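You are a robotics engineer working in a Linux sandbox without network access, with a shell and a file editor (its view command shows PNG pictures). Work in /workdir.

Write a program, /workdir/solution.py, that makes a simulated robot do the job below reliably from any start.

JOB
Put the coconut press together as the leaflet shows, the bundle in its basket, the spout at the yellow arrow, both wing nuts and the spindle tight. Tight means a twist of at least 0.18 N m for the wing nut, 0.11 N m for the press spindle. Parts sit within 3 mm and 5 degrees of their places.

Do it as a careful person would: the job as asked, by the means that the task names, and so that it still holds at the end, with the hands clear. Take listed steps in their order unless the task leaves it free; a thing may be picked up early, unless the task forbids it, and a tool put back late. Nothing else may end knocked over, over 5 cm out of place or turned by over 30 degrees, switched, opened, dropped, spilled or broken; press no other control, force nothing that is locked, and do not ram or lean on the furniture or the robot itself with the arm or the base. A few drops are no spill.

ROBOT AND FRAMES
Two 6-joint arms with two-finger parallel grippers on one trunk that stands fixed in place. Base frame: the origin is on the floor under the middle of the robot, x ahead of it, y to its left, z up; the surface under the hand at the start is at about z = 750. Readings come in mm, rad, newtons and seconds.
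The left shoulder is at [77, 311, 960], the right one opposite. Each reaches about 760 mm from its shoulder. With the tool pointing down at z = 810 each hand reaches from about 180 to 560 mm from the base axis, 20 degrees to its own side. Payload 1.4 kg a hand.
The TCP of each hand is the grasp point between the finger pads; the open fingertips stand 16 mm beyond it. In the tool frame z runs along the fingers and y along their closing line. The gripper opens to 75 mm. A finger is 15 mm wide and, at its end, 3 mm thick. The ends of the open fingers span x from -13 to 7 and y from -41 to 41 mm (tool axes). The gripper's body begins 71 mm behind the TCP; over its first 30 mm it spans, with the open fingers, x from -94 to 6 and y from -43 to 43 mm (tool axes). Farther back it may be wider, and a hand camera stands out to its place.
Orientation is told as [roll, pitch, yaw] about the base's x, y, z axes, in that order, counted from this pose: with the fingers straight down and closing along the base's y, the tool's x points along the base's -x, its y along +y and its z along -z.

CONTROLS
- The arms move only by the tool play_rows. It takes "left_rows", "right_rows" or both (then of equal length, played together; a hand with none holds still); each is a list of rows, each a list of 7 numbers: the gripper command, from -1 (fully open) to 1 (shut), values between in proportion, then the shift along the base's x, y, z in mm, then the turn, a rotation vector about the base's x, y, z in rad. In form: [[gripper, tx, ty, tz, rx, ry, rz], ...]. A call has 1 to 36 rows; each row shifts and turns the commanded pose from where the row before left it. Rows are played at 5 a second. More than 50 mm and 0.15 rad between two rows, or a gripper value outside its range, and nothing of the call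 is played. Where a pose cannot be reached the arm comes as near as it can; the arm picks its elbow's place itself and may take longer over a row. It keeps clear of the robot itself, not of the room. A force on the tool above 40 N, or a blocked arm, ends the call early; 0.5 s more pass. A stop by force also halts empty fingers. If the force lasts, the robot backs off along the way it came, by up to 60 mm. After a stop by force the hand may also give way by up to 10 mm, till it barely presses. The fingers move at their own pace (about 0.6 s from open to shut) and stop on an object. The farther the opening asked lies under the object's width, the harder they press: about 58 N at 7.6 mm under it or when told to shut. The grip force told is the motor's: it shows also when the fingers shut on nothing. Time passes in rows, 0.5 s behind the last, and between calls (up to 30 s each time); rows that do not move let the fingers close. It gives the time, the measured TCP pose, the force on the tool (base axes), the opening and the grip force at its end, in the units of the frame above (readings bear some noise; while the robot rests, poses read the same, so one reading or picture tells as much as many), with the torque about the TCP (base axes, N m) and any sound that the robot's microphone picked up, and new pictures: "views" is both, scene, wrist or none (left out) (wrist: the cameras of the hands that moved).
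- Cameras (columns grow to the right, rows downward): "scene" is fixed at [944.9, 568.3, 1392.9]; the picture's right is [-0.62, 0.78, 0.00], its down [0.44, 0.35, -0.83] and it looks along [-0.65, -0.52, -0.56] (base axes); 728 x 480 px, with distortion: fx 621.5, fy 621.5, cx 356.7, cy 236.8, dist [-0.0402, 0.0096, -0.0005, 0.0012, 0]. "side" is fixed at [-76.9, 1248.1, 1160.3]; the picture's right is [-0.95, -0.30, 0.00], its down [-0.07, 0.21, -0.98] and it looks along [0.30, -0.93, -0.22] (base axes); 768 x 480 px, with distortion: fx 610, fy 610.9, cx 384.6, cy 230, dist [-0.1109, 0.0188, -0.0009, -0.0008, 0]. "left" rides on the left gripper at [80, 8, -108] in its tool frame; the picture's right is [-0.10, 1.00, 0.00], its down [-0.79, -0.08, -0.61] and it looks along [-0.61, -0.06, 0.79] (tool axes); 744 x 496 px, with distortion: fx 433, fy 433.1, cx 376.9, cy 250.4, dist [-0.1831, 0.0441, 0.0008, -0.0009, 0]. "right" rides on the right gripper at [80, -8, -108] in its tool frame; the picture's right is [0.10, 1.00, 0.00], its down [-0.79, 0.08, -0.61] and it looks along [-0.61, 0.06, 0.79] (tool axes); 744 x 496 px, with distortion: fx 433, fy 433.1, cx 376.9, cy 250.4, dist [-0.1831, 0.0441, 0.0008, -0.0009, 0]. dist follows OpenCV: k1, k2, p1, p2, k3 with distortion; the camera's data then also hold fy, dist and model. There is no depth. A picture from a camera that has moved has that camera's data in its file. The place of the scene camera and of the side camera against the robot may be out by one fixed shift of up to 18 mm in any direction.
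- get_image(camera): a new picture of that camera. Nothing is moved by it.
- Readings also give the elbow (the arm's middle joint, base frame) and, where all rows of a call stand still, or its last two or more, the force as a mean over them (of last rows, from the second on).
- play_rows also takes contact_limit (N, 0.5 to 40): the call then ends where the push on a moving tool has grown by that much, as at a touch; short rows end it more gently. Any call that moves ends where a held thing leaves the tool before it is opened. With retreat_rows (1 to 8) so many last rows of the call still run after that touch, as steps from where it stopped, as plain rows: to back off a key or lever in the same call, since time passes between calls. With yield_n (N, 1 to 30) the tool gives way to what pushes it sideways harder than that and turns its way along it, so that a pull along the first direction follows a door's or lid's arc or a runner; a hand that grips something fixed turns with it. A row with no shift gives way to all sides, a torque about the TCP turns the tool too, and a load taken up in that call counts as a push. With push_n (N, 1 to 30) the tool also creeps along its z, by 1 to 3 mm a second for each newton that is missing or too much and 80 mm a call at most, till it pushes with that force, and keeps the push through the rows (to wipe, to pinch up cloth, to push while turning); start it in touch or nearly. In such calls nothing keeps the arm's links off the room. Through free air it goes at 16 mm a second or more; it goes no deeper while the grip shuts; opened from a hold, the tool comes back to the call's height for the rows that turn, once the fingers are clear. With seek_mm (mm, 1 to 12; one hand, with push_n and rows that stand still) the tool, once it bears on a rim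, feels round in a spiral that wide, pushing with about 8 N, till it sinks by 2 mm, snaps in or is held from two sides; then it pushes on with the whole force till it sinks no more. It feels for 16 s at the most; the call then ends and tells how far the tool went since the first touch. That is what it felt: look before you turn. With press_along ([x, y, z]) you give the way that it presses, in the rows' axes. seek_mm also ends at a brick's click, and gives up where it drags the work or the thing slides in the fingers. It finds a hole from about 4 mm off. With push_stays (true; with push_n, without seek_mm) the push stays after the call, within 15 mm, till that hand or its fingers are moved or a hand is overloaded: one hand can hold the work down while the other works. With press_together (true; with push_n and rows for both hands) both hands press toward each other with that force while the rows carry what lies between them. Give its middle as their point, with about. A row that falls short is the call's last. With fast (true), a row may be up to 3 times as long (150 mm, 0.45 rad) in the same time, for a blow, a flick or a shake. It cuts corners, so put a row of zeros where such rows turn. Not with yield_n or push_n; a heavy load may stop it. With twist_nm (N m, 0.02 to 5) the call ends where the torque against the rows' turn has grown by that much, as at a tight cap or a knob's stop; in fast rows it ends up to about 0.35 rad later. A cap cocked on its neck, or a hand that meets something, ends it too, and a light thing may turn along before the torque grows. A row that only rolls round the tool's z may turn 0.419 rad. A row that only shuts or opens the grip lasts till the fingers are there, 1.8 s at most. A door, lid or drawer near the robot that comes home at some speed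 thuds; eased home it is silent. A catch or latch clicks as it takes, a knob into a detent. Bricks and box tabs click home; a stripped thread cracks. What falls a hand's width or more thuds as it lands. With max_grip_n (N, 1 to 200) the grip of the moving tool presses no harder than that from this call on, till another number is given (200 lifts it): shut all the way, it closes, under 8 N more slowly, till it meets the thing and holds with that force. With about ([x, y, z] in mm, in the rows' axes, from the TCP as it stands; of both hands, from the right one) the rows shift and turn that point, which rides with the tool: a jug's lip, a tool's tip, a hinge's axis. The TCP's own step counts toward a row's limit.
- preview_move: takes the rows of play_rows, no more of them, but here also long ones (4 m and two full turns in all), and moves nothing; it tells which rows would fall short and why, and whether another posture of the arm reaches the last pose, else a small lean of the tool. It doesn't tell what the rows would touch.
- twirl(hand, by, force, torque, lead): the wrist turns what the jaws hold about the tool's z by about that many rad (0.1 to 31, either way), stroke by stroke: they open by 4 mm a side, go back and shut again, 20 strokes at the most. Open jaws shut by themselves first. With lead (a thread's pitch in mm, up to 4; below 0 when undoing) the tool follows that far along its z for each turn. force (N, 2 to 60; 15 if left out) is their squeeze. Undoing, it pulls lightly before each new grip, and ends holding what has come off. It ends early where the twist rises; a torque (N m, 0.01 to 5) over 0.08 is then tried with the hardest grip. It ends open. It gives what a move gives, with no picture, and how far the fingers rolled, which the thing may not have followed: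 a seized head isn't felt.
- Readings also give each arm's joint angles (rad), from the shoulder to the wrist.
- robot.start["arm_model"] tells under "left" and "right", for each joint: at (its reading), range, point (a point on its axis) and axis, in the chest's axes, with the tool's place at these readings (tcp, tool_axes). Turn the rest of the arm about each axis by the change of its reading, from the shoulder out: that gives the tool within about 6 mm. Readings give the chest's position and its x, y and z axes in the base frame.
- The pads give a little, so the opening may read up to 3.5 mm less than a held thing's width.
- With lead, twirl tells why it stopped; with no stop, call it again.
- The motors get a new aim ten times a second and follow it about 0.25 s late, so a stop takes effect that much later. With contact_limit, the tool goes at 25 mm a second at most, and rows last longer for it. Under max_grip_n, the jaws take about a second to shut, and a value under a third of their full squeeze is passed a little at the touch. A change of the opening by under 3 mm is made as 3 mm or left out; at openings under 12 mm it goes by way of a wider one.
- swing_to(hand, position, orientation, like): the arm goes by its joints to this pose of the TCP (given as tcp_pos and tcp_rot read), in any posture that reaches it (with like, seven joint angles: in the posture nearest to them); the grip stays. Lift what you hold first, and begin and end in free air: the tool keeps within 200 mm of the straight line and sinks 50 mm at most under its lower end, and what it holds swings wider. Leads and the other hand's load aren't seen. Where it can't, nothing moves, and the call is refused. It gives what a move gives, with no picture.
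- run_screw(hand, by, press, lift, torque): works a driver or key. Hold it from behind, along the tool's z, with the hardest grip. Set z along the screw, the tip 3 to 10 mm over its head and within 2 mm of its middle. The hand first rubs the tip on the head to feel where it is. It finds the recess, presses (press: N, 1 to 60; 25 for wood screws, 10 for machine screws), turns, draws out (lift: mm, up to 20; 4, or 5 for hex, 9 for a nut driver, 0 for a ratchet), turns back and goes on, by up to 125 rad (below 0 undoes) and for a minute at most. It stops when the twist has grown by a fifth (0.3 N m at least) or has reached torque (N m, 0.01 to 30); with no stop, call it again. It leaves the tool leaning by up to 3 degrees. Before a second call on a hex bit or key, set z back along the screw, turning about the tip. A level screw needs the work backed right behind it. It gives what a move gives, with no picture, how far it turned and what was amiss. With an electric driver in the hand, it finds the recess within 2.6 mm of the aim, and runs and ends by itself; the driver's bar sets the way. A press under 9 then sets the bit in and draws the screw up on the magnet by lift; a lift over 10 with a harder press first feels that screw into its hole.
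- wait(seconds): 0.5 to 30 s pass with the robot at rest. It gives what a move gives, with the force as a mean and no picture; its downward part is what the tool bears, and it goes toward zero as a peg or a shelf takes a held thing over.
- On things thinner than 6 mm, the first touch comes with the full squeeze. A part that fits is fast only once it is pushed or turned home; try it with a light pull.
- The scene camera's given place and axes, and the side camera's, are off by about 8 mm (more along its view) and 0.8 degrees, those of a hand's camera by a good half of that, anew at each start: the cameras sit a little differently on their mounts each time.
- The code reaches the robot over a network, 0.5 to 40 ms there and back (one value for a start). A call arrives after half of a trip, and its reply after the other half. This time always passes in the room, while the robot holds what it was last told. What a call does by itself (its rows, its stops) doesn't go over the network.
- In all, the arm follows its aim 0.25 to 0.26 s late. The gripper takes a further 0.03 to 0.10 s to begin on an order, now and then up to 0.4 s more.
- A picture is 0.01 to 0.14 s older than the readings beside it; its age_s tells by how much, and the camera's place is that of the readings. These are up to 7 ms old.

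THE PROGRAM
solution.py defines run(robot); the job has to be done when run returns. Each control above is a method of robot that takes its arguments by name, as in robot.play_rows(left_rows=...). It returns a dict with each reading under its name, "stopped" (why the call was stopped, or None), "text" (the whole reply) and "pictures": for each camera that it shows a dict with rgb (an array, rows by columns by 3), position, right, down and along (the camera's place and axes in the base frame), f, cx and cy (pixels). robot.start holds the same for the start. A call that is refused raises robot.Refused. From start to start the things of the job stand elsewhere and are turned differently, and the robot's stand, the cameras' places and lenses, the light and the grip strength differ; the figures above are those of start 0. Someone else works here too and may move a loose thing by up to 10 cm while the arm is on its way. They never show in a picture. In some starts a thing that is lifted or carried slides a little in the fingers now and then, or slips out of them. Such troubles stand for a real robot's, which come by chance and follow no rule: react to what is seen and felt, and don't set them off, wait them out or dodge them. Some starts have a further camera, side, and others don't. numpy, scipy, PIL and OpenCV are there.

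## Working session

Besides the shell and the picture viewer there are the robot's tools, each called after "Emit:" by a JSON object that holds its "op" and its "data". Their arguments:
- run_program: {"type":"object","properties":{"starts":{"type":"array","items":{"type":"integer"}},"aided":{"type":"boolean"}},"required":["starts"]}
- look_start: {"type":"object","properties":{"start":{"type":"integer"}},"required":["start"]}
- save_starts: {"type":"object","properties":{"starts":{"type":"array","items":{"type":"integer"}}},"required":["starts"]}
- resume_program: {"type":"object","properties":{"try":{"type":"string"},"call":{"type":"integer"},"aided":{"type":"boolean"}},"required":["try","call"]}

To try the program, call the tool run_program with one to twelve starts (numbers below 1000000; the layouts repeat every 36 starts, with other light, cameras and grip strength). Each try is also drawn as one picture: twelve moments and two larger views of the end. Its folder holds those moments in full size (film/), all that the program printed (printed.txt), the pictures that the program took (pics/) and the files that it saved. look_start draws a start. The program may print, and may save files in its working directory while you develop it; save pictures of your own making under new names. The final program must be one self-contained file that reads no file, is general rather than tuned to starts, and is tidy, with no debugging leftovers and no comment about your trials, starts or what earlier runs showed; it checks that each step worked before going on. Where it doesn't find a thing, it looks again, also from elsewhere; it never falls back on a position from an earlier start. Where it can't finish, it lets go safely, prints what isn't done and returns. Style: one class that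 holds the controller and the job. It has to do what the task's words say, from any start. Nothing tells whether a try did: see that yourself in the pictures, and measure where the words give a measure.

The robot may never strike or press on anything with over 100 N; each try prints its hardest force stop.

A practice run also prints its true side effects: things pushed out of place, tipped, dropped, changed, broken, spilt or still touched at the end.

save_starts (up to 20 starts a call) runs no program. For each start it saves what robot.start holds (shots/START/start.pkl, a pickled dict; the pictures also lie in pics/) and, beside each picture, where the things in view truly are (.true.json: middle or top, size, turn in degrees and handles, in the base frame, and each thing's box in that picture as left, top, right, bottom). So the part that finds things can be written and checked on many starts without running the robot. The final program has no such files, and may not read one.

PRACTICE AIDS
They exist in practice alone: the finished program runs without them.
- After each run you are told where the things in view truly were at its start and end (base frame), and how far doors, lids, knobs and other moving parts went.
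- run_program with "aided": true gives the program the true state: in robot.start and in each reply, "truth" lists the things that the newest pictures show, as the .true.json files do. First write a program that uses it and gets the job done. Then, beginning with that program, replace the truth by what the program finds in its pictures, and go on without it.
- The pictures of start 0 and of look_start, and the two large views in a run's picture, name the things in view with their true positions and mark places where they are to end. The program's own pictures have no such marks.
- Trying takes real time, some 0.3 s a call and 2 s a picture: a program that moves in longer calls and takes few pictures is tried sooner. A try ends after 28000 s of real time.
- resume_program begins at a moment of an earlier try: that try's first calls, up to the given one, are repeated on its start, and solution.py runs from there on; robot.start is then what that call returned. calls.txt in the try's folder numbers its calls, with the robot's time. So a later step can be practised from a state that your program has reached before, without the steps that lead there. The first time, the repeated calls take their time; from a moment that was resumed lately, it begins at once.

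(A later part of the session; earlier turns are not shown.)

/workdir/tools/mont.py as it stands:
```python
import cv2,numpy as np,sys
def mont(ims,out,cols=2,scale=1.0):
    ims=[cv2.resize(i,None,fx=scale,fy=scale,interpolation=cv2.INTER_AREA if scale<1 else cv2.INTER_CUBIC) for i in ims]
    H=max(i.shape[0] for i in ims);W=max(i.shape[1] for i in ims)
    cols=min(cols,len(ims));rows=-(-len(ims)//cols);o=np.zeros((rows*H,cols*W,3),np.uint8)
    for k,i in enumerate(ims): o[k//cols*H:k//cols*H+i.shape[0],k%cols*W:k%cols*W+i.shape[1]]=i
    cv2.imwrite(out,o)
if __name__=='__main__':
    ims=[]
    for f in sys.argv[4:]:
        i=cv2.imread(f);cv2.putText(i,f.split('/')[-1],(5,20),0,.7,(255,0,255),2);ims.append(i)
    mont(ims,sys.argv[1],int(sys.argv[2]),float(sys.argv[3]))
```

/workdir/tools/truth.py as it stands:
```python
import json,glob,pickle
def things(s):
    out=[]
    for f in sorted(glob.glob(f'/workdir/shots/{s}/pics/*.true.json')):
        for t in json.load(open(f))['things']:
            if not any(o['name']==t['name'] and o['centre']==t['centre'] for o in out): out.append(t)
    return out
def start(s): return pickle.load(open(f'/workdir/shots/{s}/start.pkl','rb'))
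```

```bash
cd /workdir; ls; ls src tools runs; cat src/a_geom.py
```

```text
pics
runs
shots
solution.py
src
start0
tmp
tools
runs:
003_start0
004_start0
005_start0
005_start1
005_start11
006_start0
007_start0
007_start11
008_start0

src:
a_geom.py
b_edges.py
c_hand.py

tools:
V.pkl
V5.pkl
basefit.py
e1.py
e2.py
e3.py
e4.py
e5.py
env.py
fing.py
kin.py
kinfit.py
lib0.py
mont.py
mount.pkl
t.py
t2.py
truth.py
from types import SimpleNamespace as Record

import cv2
import numpy as np
from scipy.spatial import ConvexHull
from scipy.spatial.transform import Rotation

norm = np.linalg.norm
X, Y, Z = np.eye(3)


# ---------------------------------------------------------------- poses (4 x 4, mm and rad)

def unit(v):
    return v / np.maximum(norm(v, axis=-1, keepdims=True), 1e-9)


def turn(vector):
    return Rotation.from_rotvec(vector).as_matrix()


def turn_of(matrix):
    return Rotation.from_matrix(matrix).as_rotvec()


def pose(at=(0, 0, 0), axes=np.eye(3)):
    at, axes = np.asarray(at, float), np.asarray(axes, float)
    T = np.zeros(np.broadcast_shapes(at.shape[:-1], axes.shape[:-2]) + (4, 4))
    T[..., :3, :3], T[..., :3, 3], T[..., 3, 3] = axes, at, 1
    return T


def spun(vector):
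    return pose(axes=turn(vector))


def inverse(T):
    return np.linalg.inv(T)


def carry(T, points):
    return np.asarray(points, float) @ T[:3, :3].T + T[:3, 3]


def nudged(T, step):
    """T shifted by step[:3] and turned about its own origin by step[3:], both in the outer axes."""
    return pose(T[:3, 3] + step[:3], turn(step[3:]) @ T[:3, :3])


def step_between(A, B):
    return np.r_[B[:3, 3] - A[:3, 3], turn_of(B[:3, :3] @ A[:3, :3].T)]


def turn_onto(a, b):
    """The shortest turn that takes direction a to direction b."""
    return unit(np.cross(a, b)) * np.arctan2(norm(np.cross(a, b)), a @ b)


def wrapped(angle):
    return (angle + np.pi) % (2 * np.pi) - np.pi


def yaw_of(T):
    return np.arctan2(T[1, 0], T[0, 0])


def lean_of(T):
    return np.arccos(np.clip(T[2, 2], -1, 1))


# ---------------------------------------------------------------- solids

def drum(radius, low, high, paint, bore=0., top=None, at=np.eye(4)):
    """A cylinder or cone along z: x^2 + y^2 <= a + b z + c z^2."""
    slope = 0. if top is None else (top - radius) / (high - low)
    start = radius - slope * low
    return Record(kind='drum', paint=paint, at=at, back=inverse(at), low=low, high=high, bore=bore, slope=slope,
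                  start=start, quadric=(start ** 2, 2 * start * slope, slope ** 2))


def ball(radius, middle, paint):
    return Record(kind='ball', paint=paint, at=pose(middle), back=inverse(pose(middle)), low=-radius, high=radius,
                  bore=0., quadric=(radius ** 2, 0., -1.))


def hull(corners, paint, rounding=0.):
    corners = np.array(corners, float)
    mesh = ConvexHull(corners)
    planes = mesh.equations
    creases = [corners[np.delete(mesh.simplices[i], k)] for i, around in enumerate(mesh.neighbors)
               for k, j in enumerate(around) if i < j and planes[i, :3] @ planes[j, :3] < .94]
    return Record(kind='hull', paint=paint, corners=corners, creases=np.array(creases), rounding=rounding,
                  planes=planes[np.unique(planes.round(3) + 0., axis=0, return_index=True)[1]])


def block(xs, ys, zs, paint, rounding=0.):
    return hull([(x, y, z) for x in xs for y in ys for z in zs], paint, rounding)


def distance(solid, points):
    """Signed distance from the points to a solid; beside a hull's edges it errs on the short side."""
    if solid.kind == 'hull':
        return (points @ solid.planes[:, :3].T + solid.planes[:, 3]).max(-1)
    p = carry(solid.back, points)
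    if solid.kind == 'ball':
        return norm(p, axis=-1) - solid.high
    r, z = np.hypot(p[..., 0], p[..., 1]), p[..., 2]
    across = r - solid.start - solid.slope * np.clip(z, solid.low, solid.high)
    if solid.bore:
        across = np.maximum(across, solid.bore - r)
    along = np.maximum(solid.low - z, z - solid.high)
    return np.minimum(np.maximum(across, along), 0) + np.hypot(np.maximum(across, 0), np.maximum(along, 0))


def first_hit(solid, eye, rays):
    """How far each unit ray from the eye goes before it meets the solid (inf if it does not)."""
    with np.errstate(divide='ignore', invalid='ignore'):
        if solid.kind == 'hull':
            rate = rays @ solid.planes[:, :3].T
            t = -(solid.planes[:, :3] @ eye + solid.planes[:, 3]) / rate
            enter, leave = np.where(rate < 0, t, -np.inf).max(1), np.where(rate >= 0, t, np.inf).min(1)
            return np.where((enter < leave) & (enter > 0), enter, np.inf)
        e, d = carry(solid.back, eye), rays @ solid.back[:3, :3].T
        a, b, c = solid.quadric
        t0, t1 = (solid.low - e[2]) / d[:, 2], (solid.high - e[2]) / d[:, 2]
        enter, leave = np.maximum(np.minimum(t0, t1), 0), np.maximum(t0, t1)
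        A0, B0, C0 = d[:, 0] ** 2 + d[:, 1] ** 2, d[:, :2] @ e[:2], e[:2] @ e[:2]
        A, B, C = A0 - c * d[:, 2] ** 2, B0 - (b / 2 + c * e[2]) * d[:, 2], C0 - a - b * e[2] - c * e[2] ** 2
        t = np.where((A * enter + 2 * B) * enter + C <= 0, enter, (-B - np.sqrt(B * B - A * C)) / A)
        good = t >= enter
        if solid.bore:
            C0 = C0 - solid.bore ** 2
            t = np.where((A0 * t + 2 * B0) * t + C0 < 0, (np.sqrt(B0 * B0 - A0 * C0) - B0) / A0, t)
        return np.where(good & (t <= leave), t, np.inf)


def along_lines(lines, spacing):
    """Points and tangents along straight lines given by their two ends."""
    span = lines[:, 1] - lines[:, 0]
    counts = np.maximum(np.round(norm(span, axis=1) / spacing), 1).astype(int)
    which = np.repeat(np.arange(len(lines)), counts)
    share = (np.arange(len(which)) - (np.cumsum(counts) - counts)[which] + .5) / counts[which]
    return lines[which, 0] + share[:, None] * span[which], unit(span)[which]


def along_circle(radius, z, spacing):
    count = max(int(2 * np.pi * radius / spacing), 8)
    c, s = np.cos(np.arange(count) * 2 * np.pi / count), np.sin(np.arange(count) * 2 * np.pi / count)
    return np.stack([radius * c, radius * s, z + 0 * c], 1), np.stack([-s, c, 0 * c], 1)


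def contour(solid, eye, spacing):
    """Points and tangents of a solid's creases and of its outline as seen from the eye."""
    if solid.kind == 'hull':
        return along_lines(solid.creases, spacing)
    e = carry(solid.back, eye)
    if solid.kind == 'ball':
        ahead = solid.high ** 2 / norm(e)
        frame = solid.at @ spun(turn_onto(Z, unit(e)))
        pieces = [along_circle(np.sqrt(max(solid.high ** 2 - ahead ** 2, 0)), ahead, spacing)]
    else:
        frame = solid.at
        ends = [(solid.start + solid.slope * z, z) for z in (solid.low, solid.high)]
        pieces = [along_circle(r, z, spacing) for outer, z in ends for r in (outer, solid.bore) if r > 1]
        cosine = (solid.start + solid.slope * e[2]) / max(np.hypot(e[0], e[1]), 1e-6)
        if abs(cosine) < 1:
            sides = np.arctan2(e[1], e[0]) + np.arccos(cosine) * np.array([1, -1])
            pieces.append(along_lines(np.array([[(r * np.cos(a), r * np.sin(a), z) for r, z in ends]
                                                for a in sides]), spacing))
    points, tangents = (np.concatenate(part) for part in zip(*pieces))
    return carry(frame, points), tangents @ frame[:3, :3].T


# ---------------------------------------------------------------- cameras

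def to_pixels(lens, points):
    """Pixels of points given in the camera's frame; what is behind it lands far outside the picture."""
    fx, fy, cx, cy, k1, k2, p1, p2, k3 = lens
    depth = np.maximum(points[..., 2], 1e-3)
    x, y = np.clip(points[..., 0] / depth, -3, 3), np.clip(points[..., 1] / depth, -3, 3)
    rr = np.minimum(x * x + y * y, 2.2)
    gain = 1 + rr * (k1 + rr * (k2 + rr * k3))
    return np.stack([fx * (x * gain + 2 * p1 * x * y + p2 * (rr + 2 * x * x)) + cx,
                     fy * (y * gain + 2 * p2 * x * y + p1 * (rr + 2 * y * y)) + cy], -1)


def to_rays(lens, pixels):
    pixels = np.asarray(pixels, float)
    rays = np.concatenate([(pixels - lens[2:4]) / lens[:2], np.ones(pixels.shape[:-1] + (1,))], -1)
    for _ in range(12):
        rays[..., :2] += (pixels - to_pixels(lens, rays)) / lens[:2]
    return unit(rays)


def lens_of(picture):
    return np.r_[picture['f'], picture.get('fy', picture['f']), picture['cx'], picture['cy'],
                 picture.get('dist', np.zeros(5))]


def told_pose(picture):
    axes = np.array([picture['right'], picture['down'], picture['along']]).T
    return pose(picture['position'], turn(turn_of(axes)))


def sample(image, pixels):
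    flat = np.asarray(pixels, np.float32).reshape(-1, 2)
    padded = np.resize(flat, (-(-len(flat) // 512), 512, 2))
    values = cv2.remap(image, padded, None, cv2.INTER_LINEAR, borderMode=cv2.BORDER_REPLICATE)
    return values.reshape((-1,) + image.shape[2:])[:len(flat)].reshape(np.shape(pixels)[:-1] + image.shape[2:])
```

```bash
cd /workdir; cat src/b_edges.py src/c_hand.py tools/env.py
```

```text
# ---------------------------------------------------------------- matching edges in pictures

def ramp(value, low, high):
    return np.clip((value - low) / (high - low), 0, 1)


def paint_share(paint, rgb):
    """How much (0 to 1) the colours look like a paint."""
    r, g, b = np.moveaxis(np.log(rgb + 8), -1, 0)
    if paint == 'green':
        return ramp(g - r, .03, .22)
    if paint == 'brass':
        return ramp(g - b - 1.3 * np.abs(r - g), .15, .42)
    if paint == 'red':
        return ramp(r - g - 1.2 * np.abs(g - b), .12, .45)
    if paint == 'black':
        return ramp(-np.maximum(r, g), -5., -4.55) * ramp(-np.abs(r - g), -.36, -.22)
    if paint == 'pale':
        return ramp(-np.abs(r - g), -.24, -.14) * ramp(g, 4.2, 4.7)
    return np.ones(r.shape)


def prepare(picture):
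    """A picture with its lens and its colour gradients."""
    rgb = cv2.GaussianBlur(np.asarray(picture['rgb'], np.float32), (0, 0), .7)
    return Record(rgb=rgb, lens=lens_of(picture), told=told_pose(picture), size=np.array(rgb.shape[1::-1]),
                  dx=cv2.Sobel(rgb, -1, 1, 0, scale=1 / 8), dy=cv2.Sobel(rgb, -1, 0, 1, scale=1 / 8))


def in_picture(view, pixels, margin=3):
    return ((pixels > margin) & (pixels < view.size - 1 - margin)).all(-1)


def project_edges(view, camera, T, points, tangents):
    """Pixels and normals of edge points, and how far they move along these per step of their pose T."""
    world = carry(T, points)
    local = carry(inverse(camera), world)
    pixels = to_pixels(view.lens, local)
    rates = (to_pixels(view.lens, local[:, None] + .05 * camera[:3, :3]) - pixels[:, None]) / .05
    heading = np.einsum('ni,nij->nj', tangents @ T[:3, :3].T, rates)
    normals = unit(heading[:, ::-1] * [1, -1])
    pull = np.einsum('nij,nj->ni', rates, normals)
    return Record(world=world, pixels=pixels, normals=normals, length=norm(heading, axis=1),
                  rates=np.hstack([pull, np.cross(world - T[:3, 3], pull)]))


def subset(record, chosen):
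    return Record(**{name: value[chosen] for name, value in vars(record).items()})


def edge_candidates(view, edges, reach):
    """For each edge point, the offsets along its normal at which the picture has a fitting edge, and their worth."""
    steps = np.arange(-reach - 2, reach + 3)
    spots = edges.pixels[:, None] + steps[:, None] * edges.normals[:, None]
    aside = 1.5 * edges.normals[:, None, ::-1] * [1, -1]
    dx, dy = ((sample(d, spots) + sample(d, spots + aside) + sample(d, spots - aside)) / 3 for d in (view.dx, view.dy))
    nx, ny = edges.normals.T[:, :, None, None]
    rgb = sample(view.rgb, spots)
    rise = dx * nx + dy * ny
    size, skew = (norm(d - .55 * d.mean(-1, keepdims=True), axis=-1) for d in (rise, dx * ny - dy * nx))
    clean = np.maximum(size - skew, 0)
    worth = clean ** 2 / (clean ** 2 + (1.2 + rgb.mean(-1) / 70) ** 2)
    for paint in set(edges.paint) - {'steel'}:
        rows = edges.paint == paint
        if paint in ('shade', 'black'):
            worth[rows] *= np.where(rise[rows].sum(-1) > 0, 1, .1)
        if paint != 'shade':
            share = paint_share(paint, rgb[rows])
            inside = np.maximum(np.roll(share, 2, 1), np.roll(share, 3, 1))
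            outside = np.minimum(np.roll(share, -2, 1), np.roll(share, -3, 1))
            worth[rows] *= (.15 + .85 * inside) * (1 - (.3 if paint == 'black' else .7) * outside)
    left, middle, right = size[:, 1:-3], size[:, 2:-2], size[:, 3:-1]
    worth = worth[:, 2:-2] * ((middle > left) & (middle >= right))
    worth *= np.minimum(1, 1.6 * middle / (cv2.dilate(size, np.ones((1, 9)))[:, 2:-2] + 1e-6))
    offsets = steps[2:-2] + np.clip((right - left) / np.maximum(4 * middle - 2 * left - 2 * right, 1e-6), -.5, .5)
    best = np.argsort(-worth, axis=1)[:, :3 + reach // 6]
    return np.take_along_axis(offsets, best, 1), np.take_along_axis(worth, best, 1)


DICE = np.random.default_rng(0).normal(size=(1200, 7)) * (np.arange(1200) > 0)[:, None]


def match_edges(view, edges, spread, mean=np.zeros(6), reach=None):
    """The step of a pose (a priori mean, with covariance spread) that lays its edges on those of the picture.

    A seventh unknown lets outlines look a little fatter or thinner than they are."""
    values, vectors = np.linalg.eigh(spread)
    root = vectors * np.sqrt(np.maximum(values, 1e-12))
    rates = np.hstack([edges.rates @ root, .2 * edges.outline[:, None]])
    shift = edges.rates @ mean
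    blur = np.percentile(norm(rates, axis=1), 80)
    start = np.r_[np.linalg.solve(root, -mean), 0]
    wide = reach is None
    offsets, worth = edge_candidates(view, edges, int(np.clip(3 * blur + 3, 4, 60)) if wide else reach)
    offsets = offsets - shift[:, None]
    weight = edges.weight * min(1, 60 / edges.weight.sum())

    def nearest(guesses, width):
        miss = offsets - (guesses @ rates.T)[..., None]
        vote = worth * np.exp(-.5 * np.minimum((miss / width) ** 2, 50))
        pick = vote.argmax(-1)[..., None]
        return np.take_along_axis(miss, pick, -1)[..., 0], np.take_along_axis(vote, pick, -1)[..., 0]

    def refine(guesses, first_width):
        for width in np.r_[first_width, np.geomspace(first_width, .8, 8)]:
            miss, vote = nearest(guesses, width)
            pull = vote * weight * edges.trust / (.55 * width) ** 2
            normal = np.swapaxes(pull[..., None] * rates, 1, 2) @ rates + np.eye(7)
            guesses = guesses + np.linalg.solve(normal, ((pull * miss) @ rates - guesses)[..., None])[..., 0]
        best = np.argmax(nearest(guesses, 1.2)[1] @ weight - .12 * (guesses ** 2).sum(1))
        return guesses[best], normal[best]

    guess, scatter = start, 1.2 * np.eye(7)
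    for _ in range(2 if wide and blur > .8 else 0):
        width = max(1.5, .2 * np.percentile(norm(rates @ scatter, axis=1), 80))
        throws = guess + DICE @ scatter.T
        grid = np.arange(-64, 65)
        table = (worth[..., None] * np.exp(-.5 * np.minimum(((offsets[..., None] - grid) / width) ** 2, 50))).max(1)
        cells = np.clip(np.round(throws @ rates.T), -64, 64).astype(int) + 64
        merit = table[np.arange(len(table)), cells] @ weight - .12 * (throws ** 2).sum(1)
        guess, normal = refine(np.vstack([guess, throws[np.argsort(-merit)[:14]]]), width)
        scatter = np.linalg.cholesky(np.linalg.inv(.5 * np.eye(7) + normal / 200))
    guess = refine(guess[None], 1.5)[0]
    miss, vote = (a[0] for a in nearest(guess[None], 1.))
    step = mean + root @ guess[:6]
    full = np.hstack([edges.rates, rates[:, 6:]])
    pull = vote * weight * edges.trust / .45 ** 2
    normal = full.T @ (pull[:, None] * full)
    vector = full.T @ (pull * (miss + full @ np.r_[step, guess[6]]))
    fat = normal[:6, 6] / (normal[6, 6] + 1)
    return Record(step=step, match=vote @ weight / weight.sum(), votes=vote, misses=miss,
                  surprise=norm(guess), information=normal[:6, :6] - np.outer(fat, normal[6, :6]),
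                  vector=vector[:6] - fat * vector[6])


def shape(solids, **more):
    """Solids that make one rigid thing, with a ball that bounds them."""
    points = np.vstack([contour(solid, np.array([700., 800., 900.]), 4)[0] for solid in solids])
    middle = (points.min(0) + points.max(0)) / 2
    return Record(solids=solids, middle=middle, radius=norm(points - middle, axis=1).max() + 3, **more)


def cast(bodies, eye, rays):
    """Range and paint of what each ray meets first among the bodies, which are pairs of a pose and a shape."""
    ranges, paints = np.full(len(rays), np.inf), np.full(len(rays), '', 'U8')
    for T, body in bodies:
        toward = carry(T, body.middle) - eye
        rows = np.flatnonzero(toward @ toward - (rays @ toward) ** 2 < body.radius ** 2)
        if len(rows):
            local_eye, local_rays = carry(inverse(T), eye), rays[rows] @ T[:3, :3]
            for solid in body.solids:
                t = first_hit(solid, local_eye, local_rays)
                nearer = t < ranges[rows]
                ranges[rows[nearer]], paints[rows[nearer]] = t[nearer], solid.paint
    return ranges, paints


def visible_edges(view, camera, T, body, others=(), most=400):
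    """The edge points of a body that the camera should see; the normals of outline points point outward."""
    eye = camera[:3, 3]
    scale = norm(carry(T, body.middle) - eye) / view.lens[0]
    pieces = [contour(solid, carry(inverse(T), eye), max(3.5 * scale, 1.2)) for solid in body.solids]
    points, tangents = (np.concatenate(part) for part in zip(*pieces))
    edges = project_edges(view, camera, T, points, tangents)
    counts = [len(piece[0]) for piece in pieces]
    edges.paint = np.repeat([solid.paint for solid in body.solids], counts)
    edges.rounding = np.repeat([getattr(solid, 'rounding', 0.) for solid in body.solids], counts)
    share = np.cumsum(np.minimum(edges.length * scale, 1))
    edges = subset(edges, in_picture(view, edges.pixels) & (np.diff(np.floor(share), prepend=-1) > 0))
    away = norm(edges.world - eye, axis=1)
    aside = edges.rates[:, :3] / np.maximum(norm(edges.rates[:, :3], axis=1, keepdims=True) ** 2, 1e-9)
    rays = unit(np.vstack([edges.world + k * aside for k in (0, 1, -1)]) - eye)
    ranges, paints = (a.reshape(3, -1) for a in cast([(T, body), *others], eye, rays))
    behind = ranges - away
    edges.outline = (behind[1:].max(0) > 4 + 6 * scale) * 1.
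    side = np.where(behind[1] >= behind[2], 1., -1.)
    shaded = np.zeros(paints.shape, bool)
    if 'green' in edges.paint:
        above = carry(inverse(T), eye + np.minimum(ranges, 1e4).reshape(-1, 1) * rays + .1 * Z)
        clear = np.min([distance(solid, above) for solid in body.solids if solid.paint == 'green'], 0)
        shaded = (paints == 'green') & (clear.reshape(3, -1) < .05)
        side = np.where((edges.outline == 0) & (shaded[1] != shaded[2]), np.where(shaded[2], 1., -1.), side)
    edges.normals, edges.rates = edges.normals * side[:, None], edges.rates * side[:, None]
    inset = edges.outline * edges.rounding * (np.abs(unit(aside) @ T[:3, :3]).sum(1) - 1)
    edges.pixels = edges.pixels - (inset * norm(edges.rates[:, :3], axis=1))[:, None] * edges.normals
    distinct = np.where(side > 0, paints[1], paints[2]) != edges.paint
    wall = np.where(side > 0, shaded[2], shaded[1]) & (edges.paint == 'green')
    edges.paint = np.where(wall, 'shade', np.where(distinct, edges.paint, 'steel'))
    edges.trust = np.where(wall, .15, np.where(edges.outline > 0, 1., .4))
    edges.weight = np.where(distinct, 1., np.where(edges.outline > 0, .7, getattr(body, 'creases', .5)))
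    seen = np.flatnonzero((behind[0] > -.6) & (behind[1:].min(0) > -4 - 6 * scale) & (edges.weight > 0))
    return subset(edges, seen[np.unique(np.linspace(0, len(seen) - 1, min(most, len(seen))).astype(int))])


# ---------------------------------------------------------------- the hand

FINGER_FRONT = [(6.6, 24.94, -61.4), (6.6, 24.85, -54.4), (6.6, 8.52, -15.4), (6.6, 6.76, -9.4), (6.6, 5.07, .6),
                (6.6, 3.67, 8.6), (6.6, 2.3, 15.1)]
FINGER_BACK = [(-2.6, 0, 15.6), (-7.8, -.15, 10.6), (-17.1, 0, .6), (-44.3, 1.8, -29.4), (-52.2, 2.4, -37.4)]
FINGER_END = [(6.1, 2.2, 15.1), (6.1, .6, 15.1)]
FINGER_CUTS = [(16, -3, 2.8), (-15, -31.5, 8.6), (-38, -53, 18.4), (-54, -94, 25.3), (-71, -94, 25.3)]  # z, back, thick


def finger(side):
    cuts = [[(x, side * y, z) for x in (7, back) for y in (0, thick)] for z, back, thick in FINGER_CUTS]
    return shape([hull(a + b, 'black') for a, b in zip(cuts, cuts[1:])])


FINGERS = {side: finger(side) for side in (1, -1)}
PALM = shape([block((-94, 7), (-44, 44), (-90, -62), 'black'), block((-92, -60), (-17, 17), (-114, -90), 'black'),
              drum(30, -200, -90, 'black', at=pose([-44, 0, 0]))])


def hand_bodies(tool, opening):
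    return [(tool, PALM)] + [(tool @ pose([0, side * opening / 2, 0]), FINGERS[side]) for side in (1, -1)]


def finger_edges(view, mount, opening):
    """The outlines of a hand's fingers in its own camera, with their rates for a step of the camera's mount."""
    lines = np.array([pair for chain in (FINGER_FRONT, FINGER_BACK, FINGER_END) for pair in zip(chain, chain[1:])])
    points, tangents = along_lines(lines + [0, opening / 2, 0], 1.5)
    points, tangents = np.vstack([points, points * [1, -1, 1]]), np.vstack([-tangents, tangents * [1, -1, 1]])
    edges = project_edges(view, mount, pose(mount[:3, 3]), points - mount[:3, 3], tangents)
    edges.rates = -edges.rates
    edges.paint, edges.outline, edges.weight = np.full(len(points), 'black'), np.ones(len(points)), np.ones(len(points))
    return subset(edges, in_picture(view, edges.pixels) & (edges.pixels[:, 1] < .85 * view.size[1]))

import glob,pickle,sys,time
for _f in sorted(glob.glob('/workdir/src/[a-z]_*.py')): exec(compile(open(_f).read(),_f,'exec'))
np.set_printoptions(precision=2,suppress=True,linewidth=200)
from mont import mont
import truth
def bgr(v): return np.ascontiguousarray(np.clip(v.rgb,0,255).astype(np.uint8)[...,::-1])
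def draw(img,e,votes=None,k=1):
    for i,p in enumerate(e.pixels):
        v=1 if votes is None else votes[i]
        cv2.circle(img,tuple((((p+.5)*k-.5)*16).astype(int)),12,(255*(1-v),255*v,255*(1-v)),-1,cv2.LINE_AA,4)
    return img
```

```bash
cd /workdir; cat tools/lib0.py; cat tools/kinfit.py; cat tools/basefit.py; cat tools/truth.py
```

```text
import numpy as np, pickle, time
from scipy.spatial.transform import Rotation as Rot
np.set_printoptions(precision=3,suppress=True,linewidth=200)
DOWN=np.diag([-1.,1.,-1.])
def R_of(rpy): return Rot.from_euler('xyz',rpy).as_matrix()@DOWN
def rpy_of(R): return Rot.from_matrix(R@DOWN).as_euler('xyz')
def rv(v): return Rot.from_rotvec(v).as_matrix()
def logr(R): return Rot.from_matrix(R).as_rotvec()
def Rx(a): c,s=np.cos(a),np.sin(a); return np.array([[1,0,0],[0,c,-s],[0,s,c]])
def Ry(a): c,s=np.cos(a),np.sin(a); return np.array([[c,0,s],[0,1,0],[-s,0,c]])
def Rz(a): c,s=np.cos(a),np.sin(a); return np.array([[c,-s,0],[s,c,0],[0,0,1]])
def T_(R=np.eye(3),p=(0,0,0)):
    T=np.eye(4);T[:3,:3]=R;T[:3,3]=p;return T
inv=np.linalg.inv
SIDE={'left':1,'right':-1}
LO=np.array([-2.58,-1.535,.035,-1.535,.035,-2.059]);HI=np.array([3.01,2.059,3.054,1.535,3.106,2.059])
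FORE=np.hypot(245,60);BEND=np.arctan2(60,245)
def fk(h,q):
    s=SIDE[h]
    R=Rz(-s*q[0]);p=np.array([60,300*s,960.])+R@[20,0,0]
    R=R@Ry(q[1]);p=p+R@[0,0,264]
    R=R@Ry(q[2]-np.pi/2);p=p+R@[245,0,60]
    R=R@Ry(q[3]-np.pi/2);p=p+R@[0,0,-74.05]
    R=R@Rx(s*(q[4]-np.pi/2))@Rz(s*q[5]);p=p+R@[-43.95,0,-166.3]
    return T_(R@DOWN,p)
def ik(h,T):
    s=SIDE[h];R=T[:3,:3]@DOWN
    W=T[:3,3]-R@[-43.95,0,-166.3]-[60,300*s,960]
    a=np.arctan2(W[1],W[0]);M=Rz(-a)@R
    roll=np.arcsin(np.clip(-M[1,2],-1,1));pitch=np.arctan2(M[0,2],M[2,2]);spin=np.arctan2(M[1,0],M[1,1])
    x=np.hypot(W[0],W[1])-20+74.05*np.sin(pitch);z=W[2]+74.05*np.cos(pitch)
    c=(x*x+z*z-264**2-FORE**2)/(2*264*FORE)
    if abs(c)>1: return None
    e=np.arccos(c)
    q1=np.arctan2(x,z)-np.arctan2(FORE*np.sin(e),264+FORE*c);q2=e+BEND
    return np.array([-s*a,q1,q2,pitch-q1-q2+np.pi,np.pi/2+s*roll,s*spin])
def ok(q,m=.02): return q is not None and (q>LO+m).all() and (q<HI-m).all()
CAM={'left':T_(np.array([[-.0968,.9953,0],[-.7865,-.0765,-.6128],[-.6099,-.0593,.7902]]).T,[80,8,-108]),'right':T_(np.array([[.0968,.9953,0],[-.7865,.0765,-.6128],[-.6099,.0593,.7902]]).T,[80,-8,-108])}
class C:
    def __init__(s,robot):
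        s.r=robot; s.o=robot.start; s.log=[]
        s.cmd={h:s.pose(h) for h in SIDE}; s.g={h:-1 for h in SIDE}; s.keep('start')
    def pose(s,h): return T_(R_of(s.o[h+'_tcp_rot']),s.o[h+'_tcp_pos'])
    def q(s,h): return np.delete(s.o[h+'_joint angles'],2)
    def keep(s,tag):
        o={k:v for k,v in s.o.items()};o['tag']=tag;o['cmd']={h:s.cmd[h].copy() for h in SIDE};s.log.append(o)
    def save(s): pickle.dump(s.log,open('log.pkl','wb'))
    def move(s,h,T,views='none',step=35,still=2,tag='',**kw):
        T0=s.cmd[h];g=s.g[h]
        w=logr(T[:3,:3]@T0[:3,:3].T);d=T[:3,3]-T0[:3,3]
        n=int(max(np.linalg.norm(d)/step,np.linalg.norm(w)/.14))+1
        rows=[[g,*(d/n),*(w/n)]]*n+[[g,0,0,0,0,0,0]]*still
        s.o=s.r.play_rows(**{h+'_rows':[[float(x) for x in r] for r in rows]},views=views,**kw)
        s.cmd[h]=T.copy(); s.keep(tag)
        if s.o['stopped']: print('STOP',s.o['stopped'])
    def jmove(s,h,q,views='none',still=2,tag='',**kw):
        q0=ik(h,s.cmd[h]);g=s.g[h]
        for n in range(1,200):
            Ts=[fk(h,q0+(q-q0)*i/n) for i in range(n+1)]
            rows=np.array([[g,*(b[:3,3]-a[:3,3]),*logr(b[:3,:3]@a[:3,:3].T)] for a,b in zip(Ts,Ts[1:])])
            if np.linalg.norm(rows[:,1:4],axis=1).max()<40 and np.linalg.norm(rows[:,4:],axis=1).max()<.145: break
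        rows=rows.tolist()+[[g,0,0,0,0,0,0]]*still
        for i in range(0,len(rows),36):
            s.o=s.r.play_rows(**{h+'_rows':rows[i:i+36]},views=views if i+36>=len(rows) else 'none',**kw)
            if s.o['stopped']: print('STOP',s.o['stopped'])
        s.cmd[h]=Ts[-1]; s.keep(tag)
    def grip(s,h,g,n=4,views='none',tag='',**kw):
        s.g[h]=g;s.o=s.r.play_rows(**{h+'_rows':[[g,0,0,0,0,0,0]]*n},views=views,**kw);s.keep(tag)
    def view(s,h,p,yaw,pitch,dist,up=.25,tag=''):
        R=R_of([0,pitch,yaw]);Tc=T_(R)@CAM[h]
        d=Tc[:3,:3]@[0,-up,1];d/=np.linalg.norm(d)
        T=T_(R,np.array(p)-dist*d-Tc[:3,3]);q=ik(h,T)
        if not ok(q): print('unreachable',tag,q);return
        print(tag,T[:3,3])
        s.jmove(h,q,'wrist',tag=tag)
    def truth(s,name): return [t for t in s.o['truth'] if name in t['name']]
from env import *
import lib0
from lib0 import Rx,Ry,Rz,SIDE
np.set_printoptions(precision=1,suppress=True,linewidth=200)
V=pickle.load(open('V.pkl','rb'))
def chain(h,q):
    s=SIDE[h];P=[];A=[]
    p=np.array([60,300*s,960.]);P.append(p);A.append(-s*Z)
    R=Rz(-s*q[0]);p=p+R@[20,0,0];P.append(p);A.append(R[:,1])
    R=R@Ry(q[1]);p=p+R@[0,0,264];P.append(p);A.append(R[:,1])
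    R=R@Ry(q[2]-np.pi/2);p=p+R@[245,0,60];P.append(p);A.append(R[:,1])
    R=R@Ry(q[3]-np.pi/2);p=p+R@[0,0,-74.05];P.append(p);A.append(s*R[:,0]);m5=p+R@[50,0,30]
    R=R@Rx(s*(q[4]-np.pi/2));P.append(p);A.append(s*R[:,2]);R=R@Rz(s*q[5])
    M=[(1,1.47,(P[1]+P[2])/2),(2,.98,(P[2]+P[3])/2),(3,.47,m5),(4,.4,p),(5,.55,p+R@[-3,0,-85])]
    tau=np.array([sum(A[j]@np.cross(c-P[j],[0,0,-9.81e-3*m]) for k,m,c in M if k>=j) for j in range(6)])
    return np.array(P),np.array(A),p+R@[-43.95,0,-166.3],tau
def feats(v):
    P,A,t,tau=chain(v.h,v.q);J=np.hstack([np.cross(A,t-P),A]).T*1e-3;R=v.tool[:3,:3];Jo=J.copy();Jo[:3]=0;Jp=J-Jo
    W=np.vstack([np.hstack([np.eye(3),np.zeros((3,3))]),np.hstack([np.cross(np.eye(3),t-v.T[:3,3]),np.eye(3)])*1e-3]).T
    Wo=W[:,3:].copy();Wo[:3]=0
    TT=np.block([[R,0*R],[0*R,R*1e-3]]);d=np.sign(v.qc-v.qp)
    return dict(world=W[:,[0,1,2,5]],tilt=W[:,3:5],off=J,offo=Jo,offp=Jp,sag=(J*tau)[:,1:5],sago=(Jo*tau)[:,1:5],sagp=(Jp*tau)[:,1:5],tool=TT,toolp=TT[:,:3],toolo=TT[:,3:],wo=Wo,back=J*d,backo=Jo*d,gain=J*v.q,gaino=Jo*v.q,sgn=(J*np.tanh(tau/.03))[:,3:5],sgno=(Jo*np.tanh(tau/.03))[:,3:5])
def fit(names,show=False):
    tot=[];res=[]
    for s in (0,11):
        for h in SIDE:
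            U=[v for v in V if v.s==s and v.h==h];A=[];b=[];Ls=[]
            for v in U:
                t=v.cam@inverse(v.M);y=step_between(v.tool,t);G=np.eye(6);G[:3,3:]=np.cross(np.eye(3),t[:3,3]-v.cam[:3,3]).T
                C=G@np.linalg.inv(v.r.information)@G.T+np.diag([.01]*3+[1e-6]*3);Lw=np.linalg.inv(np.linalg.cholesky(C))
                f=feats(v);A.append(Lw@np.hstack([f[n] for n in names]));b.append(Lw@y);Ls.append(np.linalg.inv(Lw))
            A=np.array(A);b=np.array(b);n=A.shape[2];Af=A.reshape(-1,n);H=Af.T@Af+np.eye(n)/30**2;g=Af.T@b.ravel()
            for a,y,Li in zip(A,b,Ls):
                x=np.linalg.solve(H-a.T@a,g-a.T@y);tot.append(((y-a@x)**2).mean());res.append(Li@(y-a@x))
            x=np.linalg.solve(H,g)
            if show: print(s,h,*[f'{nm}{p}' for nm,p in zip(names,np.split(x,np.cumsum([f[n].shape[1] for n in names])))])
    print(names,'chi %.2f med %.2f'%(np.mean(tot),np.median(tot)),np.round(np.std(res,0)*[1,1,1,1e3,1e3,1e3],2).tolist())
if __name__=='__main__':
  for n in ('off','off sag','off sag toolo','off offo','off offo sag','off offo sag sago','offp offo sag toolp','off sag wo','off sag wo toolo','off offo sag tool','off offo sag tool back','off offo sag tool gain','off offo sag tool sgn','off offo sag tool wo tilt','off sag tool gain tilt'):
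    fit(['world']+n.split())
  fit('world offp offo sag tool'.split(),1)
from env import *
from lib0 import CAM,SIDE
import lib0
mount=pickle.load(open('mount.pkl','rb'))
M0={h:pose(CAM[h][:3,3],turn(turn_of(CAM[h][:3,:3]))) for h in SIDE}
def mnt(s,h): return nudged(M0[h],mount[s,h]+[.8,0,.6,0,0,0])
G0=dict(a=105,b=75,t=14,rx=85.3,rr=5,rh=161,px=46.2,pr=3.3,ph=20,ay=-73.4,by=-62,ax=12.5,bev=4.6)
def base(g):
    g=Record(**g);v=g.bev
    S=[block((-g.a,g.a),(-g.b,g.b),(v,g.t),'green',float(sys.argv[1]) if len(sys.argv)>1 else 2.),hull([(x,y,z) for x,y in((0,g.ay),(g.ax,g.by),(-g.ax,g.by)) for z in(g.t-1,g.t+.2)],'brass')]
    for s in (1,-1):
        S+=[drum(g.rr,g.t-2,g.rh-1,'steel',at=pose([s*g.rx,0,0])),drum(g.rr,g.rh-1,g.rh,'steel',top=g.rr-1,at=pose([s*g.rx,0,0]))]
        for u in (1,-1): S+=[drum(g.pr,g.t,g.ph,'steel',at=pose([s*g.px,u*g.px,0])),drum(g.pr,g.ph,g.ph+2.5,'steel',top=.5,at=pose([s*g.px,u*g.px,0]))]
    return shape(S,creases=.5)
def cam_rates(e,T,cam):
    e.rates=-np.hstack([e.rates[:,:3],np.cross(e.world-cam[:3,3],e.rates[:,:3])]);return e
def shape_rates(make,g,v,cam,T,e):
    """normal displacement of the edge points for each shape parameter"""
    from scipy.spatial import cKDTree
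    eye=carry(inverse(T),cam[:3,3]);J=[]
    def pts(g):
        P,D=(np.concatenate(p) for p in zip(*[contour(s,eye,.5) for s in make(g).solids]));return carry(T,P),D@T[:3,:3].T
    def off(g):
        P,D=pts(g);i=cKDTree(P).query(e.world)[1];d=P[i]-e.world;d-=D[i]*(d*D[i]).sum(1)[:,None];return (d*e.rates[:,:3]).sum(1)
    o=off(g)
    return np.array([(off({**g,k:g[k]+.3})-o)/.3 for k in g]).T
if __name__=='__main__':
  V=[]
  for s in (0,11):
    L=pickle.load(open(f'/workdir/runs/007_start{s}/log.pkl','rb'));t=[t for t in L[0]['truth'] if 'base' in t['name']][0]
    T=pose([*t['centre'][:2],750],turn(Z*np.radians(t['yaw'])))
    for i,o in enumerate(L):
        if o['tag'].startswith('base'):
            h=o['tag'][5:];v=Record(pic=o['pictures'][h],s=s,h=h,T=T,M=mnt(s,h))
            v.tool=pose(o[h+'_tcp_pos'],lib0.R_of(o[h+'_tcp_rot']));v.cam=v.tool@v.M;v.q=lib0.ik(h,v.tool);v.qc=lib0.ik(h,o['cmd'][h]);v.qp=lib0.ik(h,L[i-1]['cmd'][h]);v.qj=np.delete(o[h+'_joint angles'],2);v.told=told_pose(v.pic);V.append(v)
  g=dict(G0)
  for it in range(4):
    B=base(g);H=np.eye(len(g))/4;b=np.zeros(len(g));t0=time.time()
    for v in V:
        w=prepare(v.pic)
        for rep in range(3):
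            hb=hand_bodies(v.cam@inverse(v.M),75);e=visible_edges(w,v.cam,v.T,B,hb)
            if rep==2: Js=shape_rates(base,g,w,v.cam,v.T,e) if it else None
            e=cam_rates(e,v.T,v.cam)
            r=match_edges(w,e,np.diag(np.r_[[7.]*3,[.04]*3]**2),reach=None if it<2 and rep==0 else 4);v.cam=nudged(v.cam,r.step)
        v.r=r;v.e=e
        if it and r.match>.45:
            W=r.votes*e.weight*.5*e.trust;J=np.hstack([Js,e.rates]);N=J.T@(W[:,None]*J);y=J.T@(W*r.misses);n=len(g)
            K=N[:n,n:]@np.linalg.inv(N[n:,n:]);H+=N[:n,:n]-K@N[n:,:n];b+=y[:n]-K@y[n:]
    fix=np.array([k in('a','t') for k in g])*1e6
    d=np.linalg.solve(H+np.diag(fix),b)*1.5;g={k:round(g[k]+x,2) for k,x in zip(g,d)}
    print(it,time.time()-t0,np.sort([v.r.match for v in V])[::9],{k:float(x) for k,x in g.items()})
  mont([draw(cv2.resize(bgr(prepare(v.pic)),None,fx=2,fy=2),v.e,v.r.votes,2)[:560,400:1200] for v in (V[0],V[4],V[61],V[80])],'../tmp/a.png')
  for v in V: del v.pic
  pickle.dump(V,open('V.pkl','wb'))
import json,glob,pickle
def things(s):
    out=[]
    for f in sorted(glob.glob(f'/workdir/shots/{s}/pics/*.true.json')):
        for t in json.load(open(f))['things']:
            if not any(o['name']==t['name'] and o['centre']==t['centre'] for o in out): out.append(t)
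    return out
def start(s): return pickle.load(open(f'/workdir/shots/{s}/start.pkl','rb'))
```

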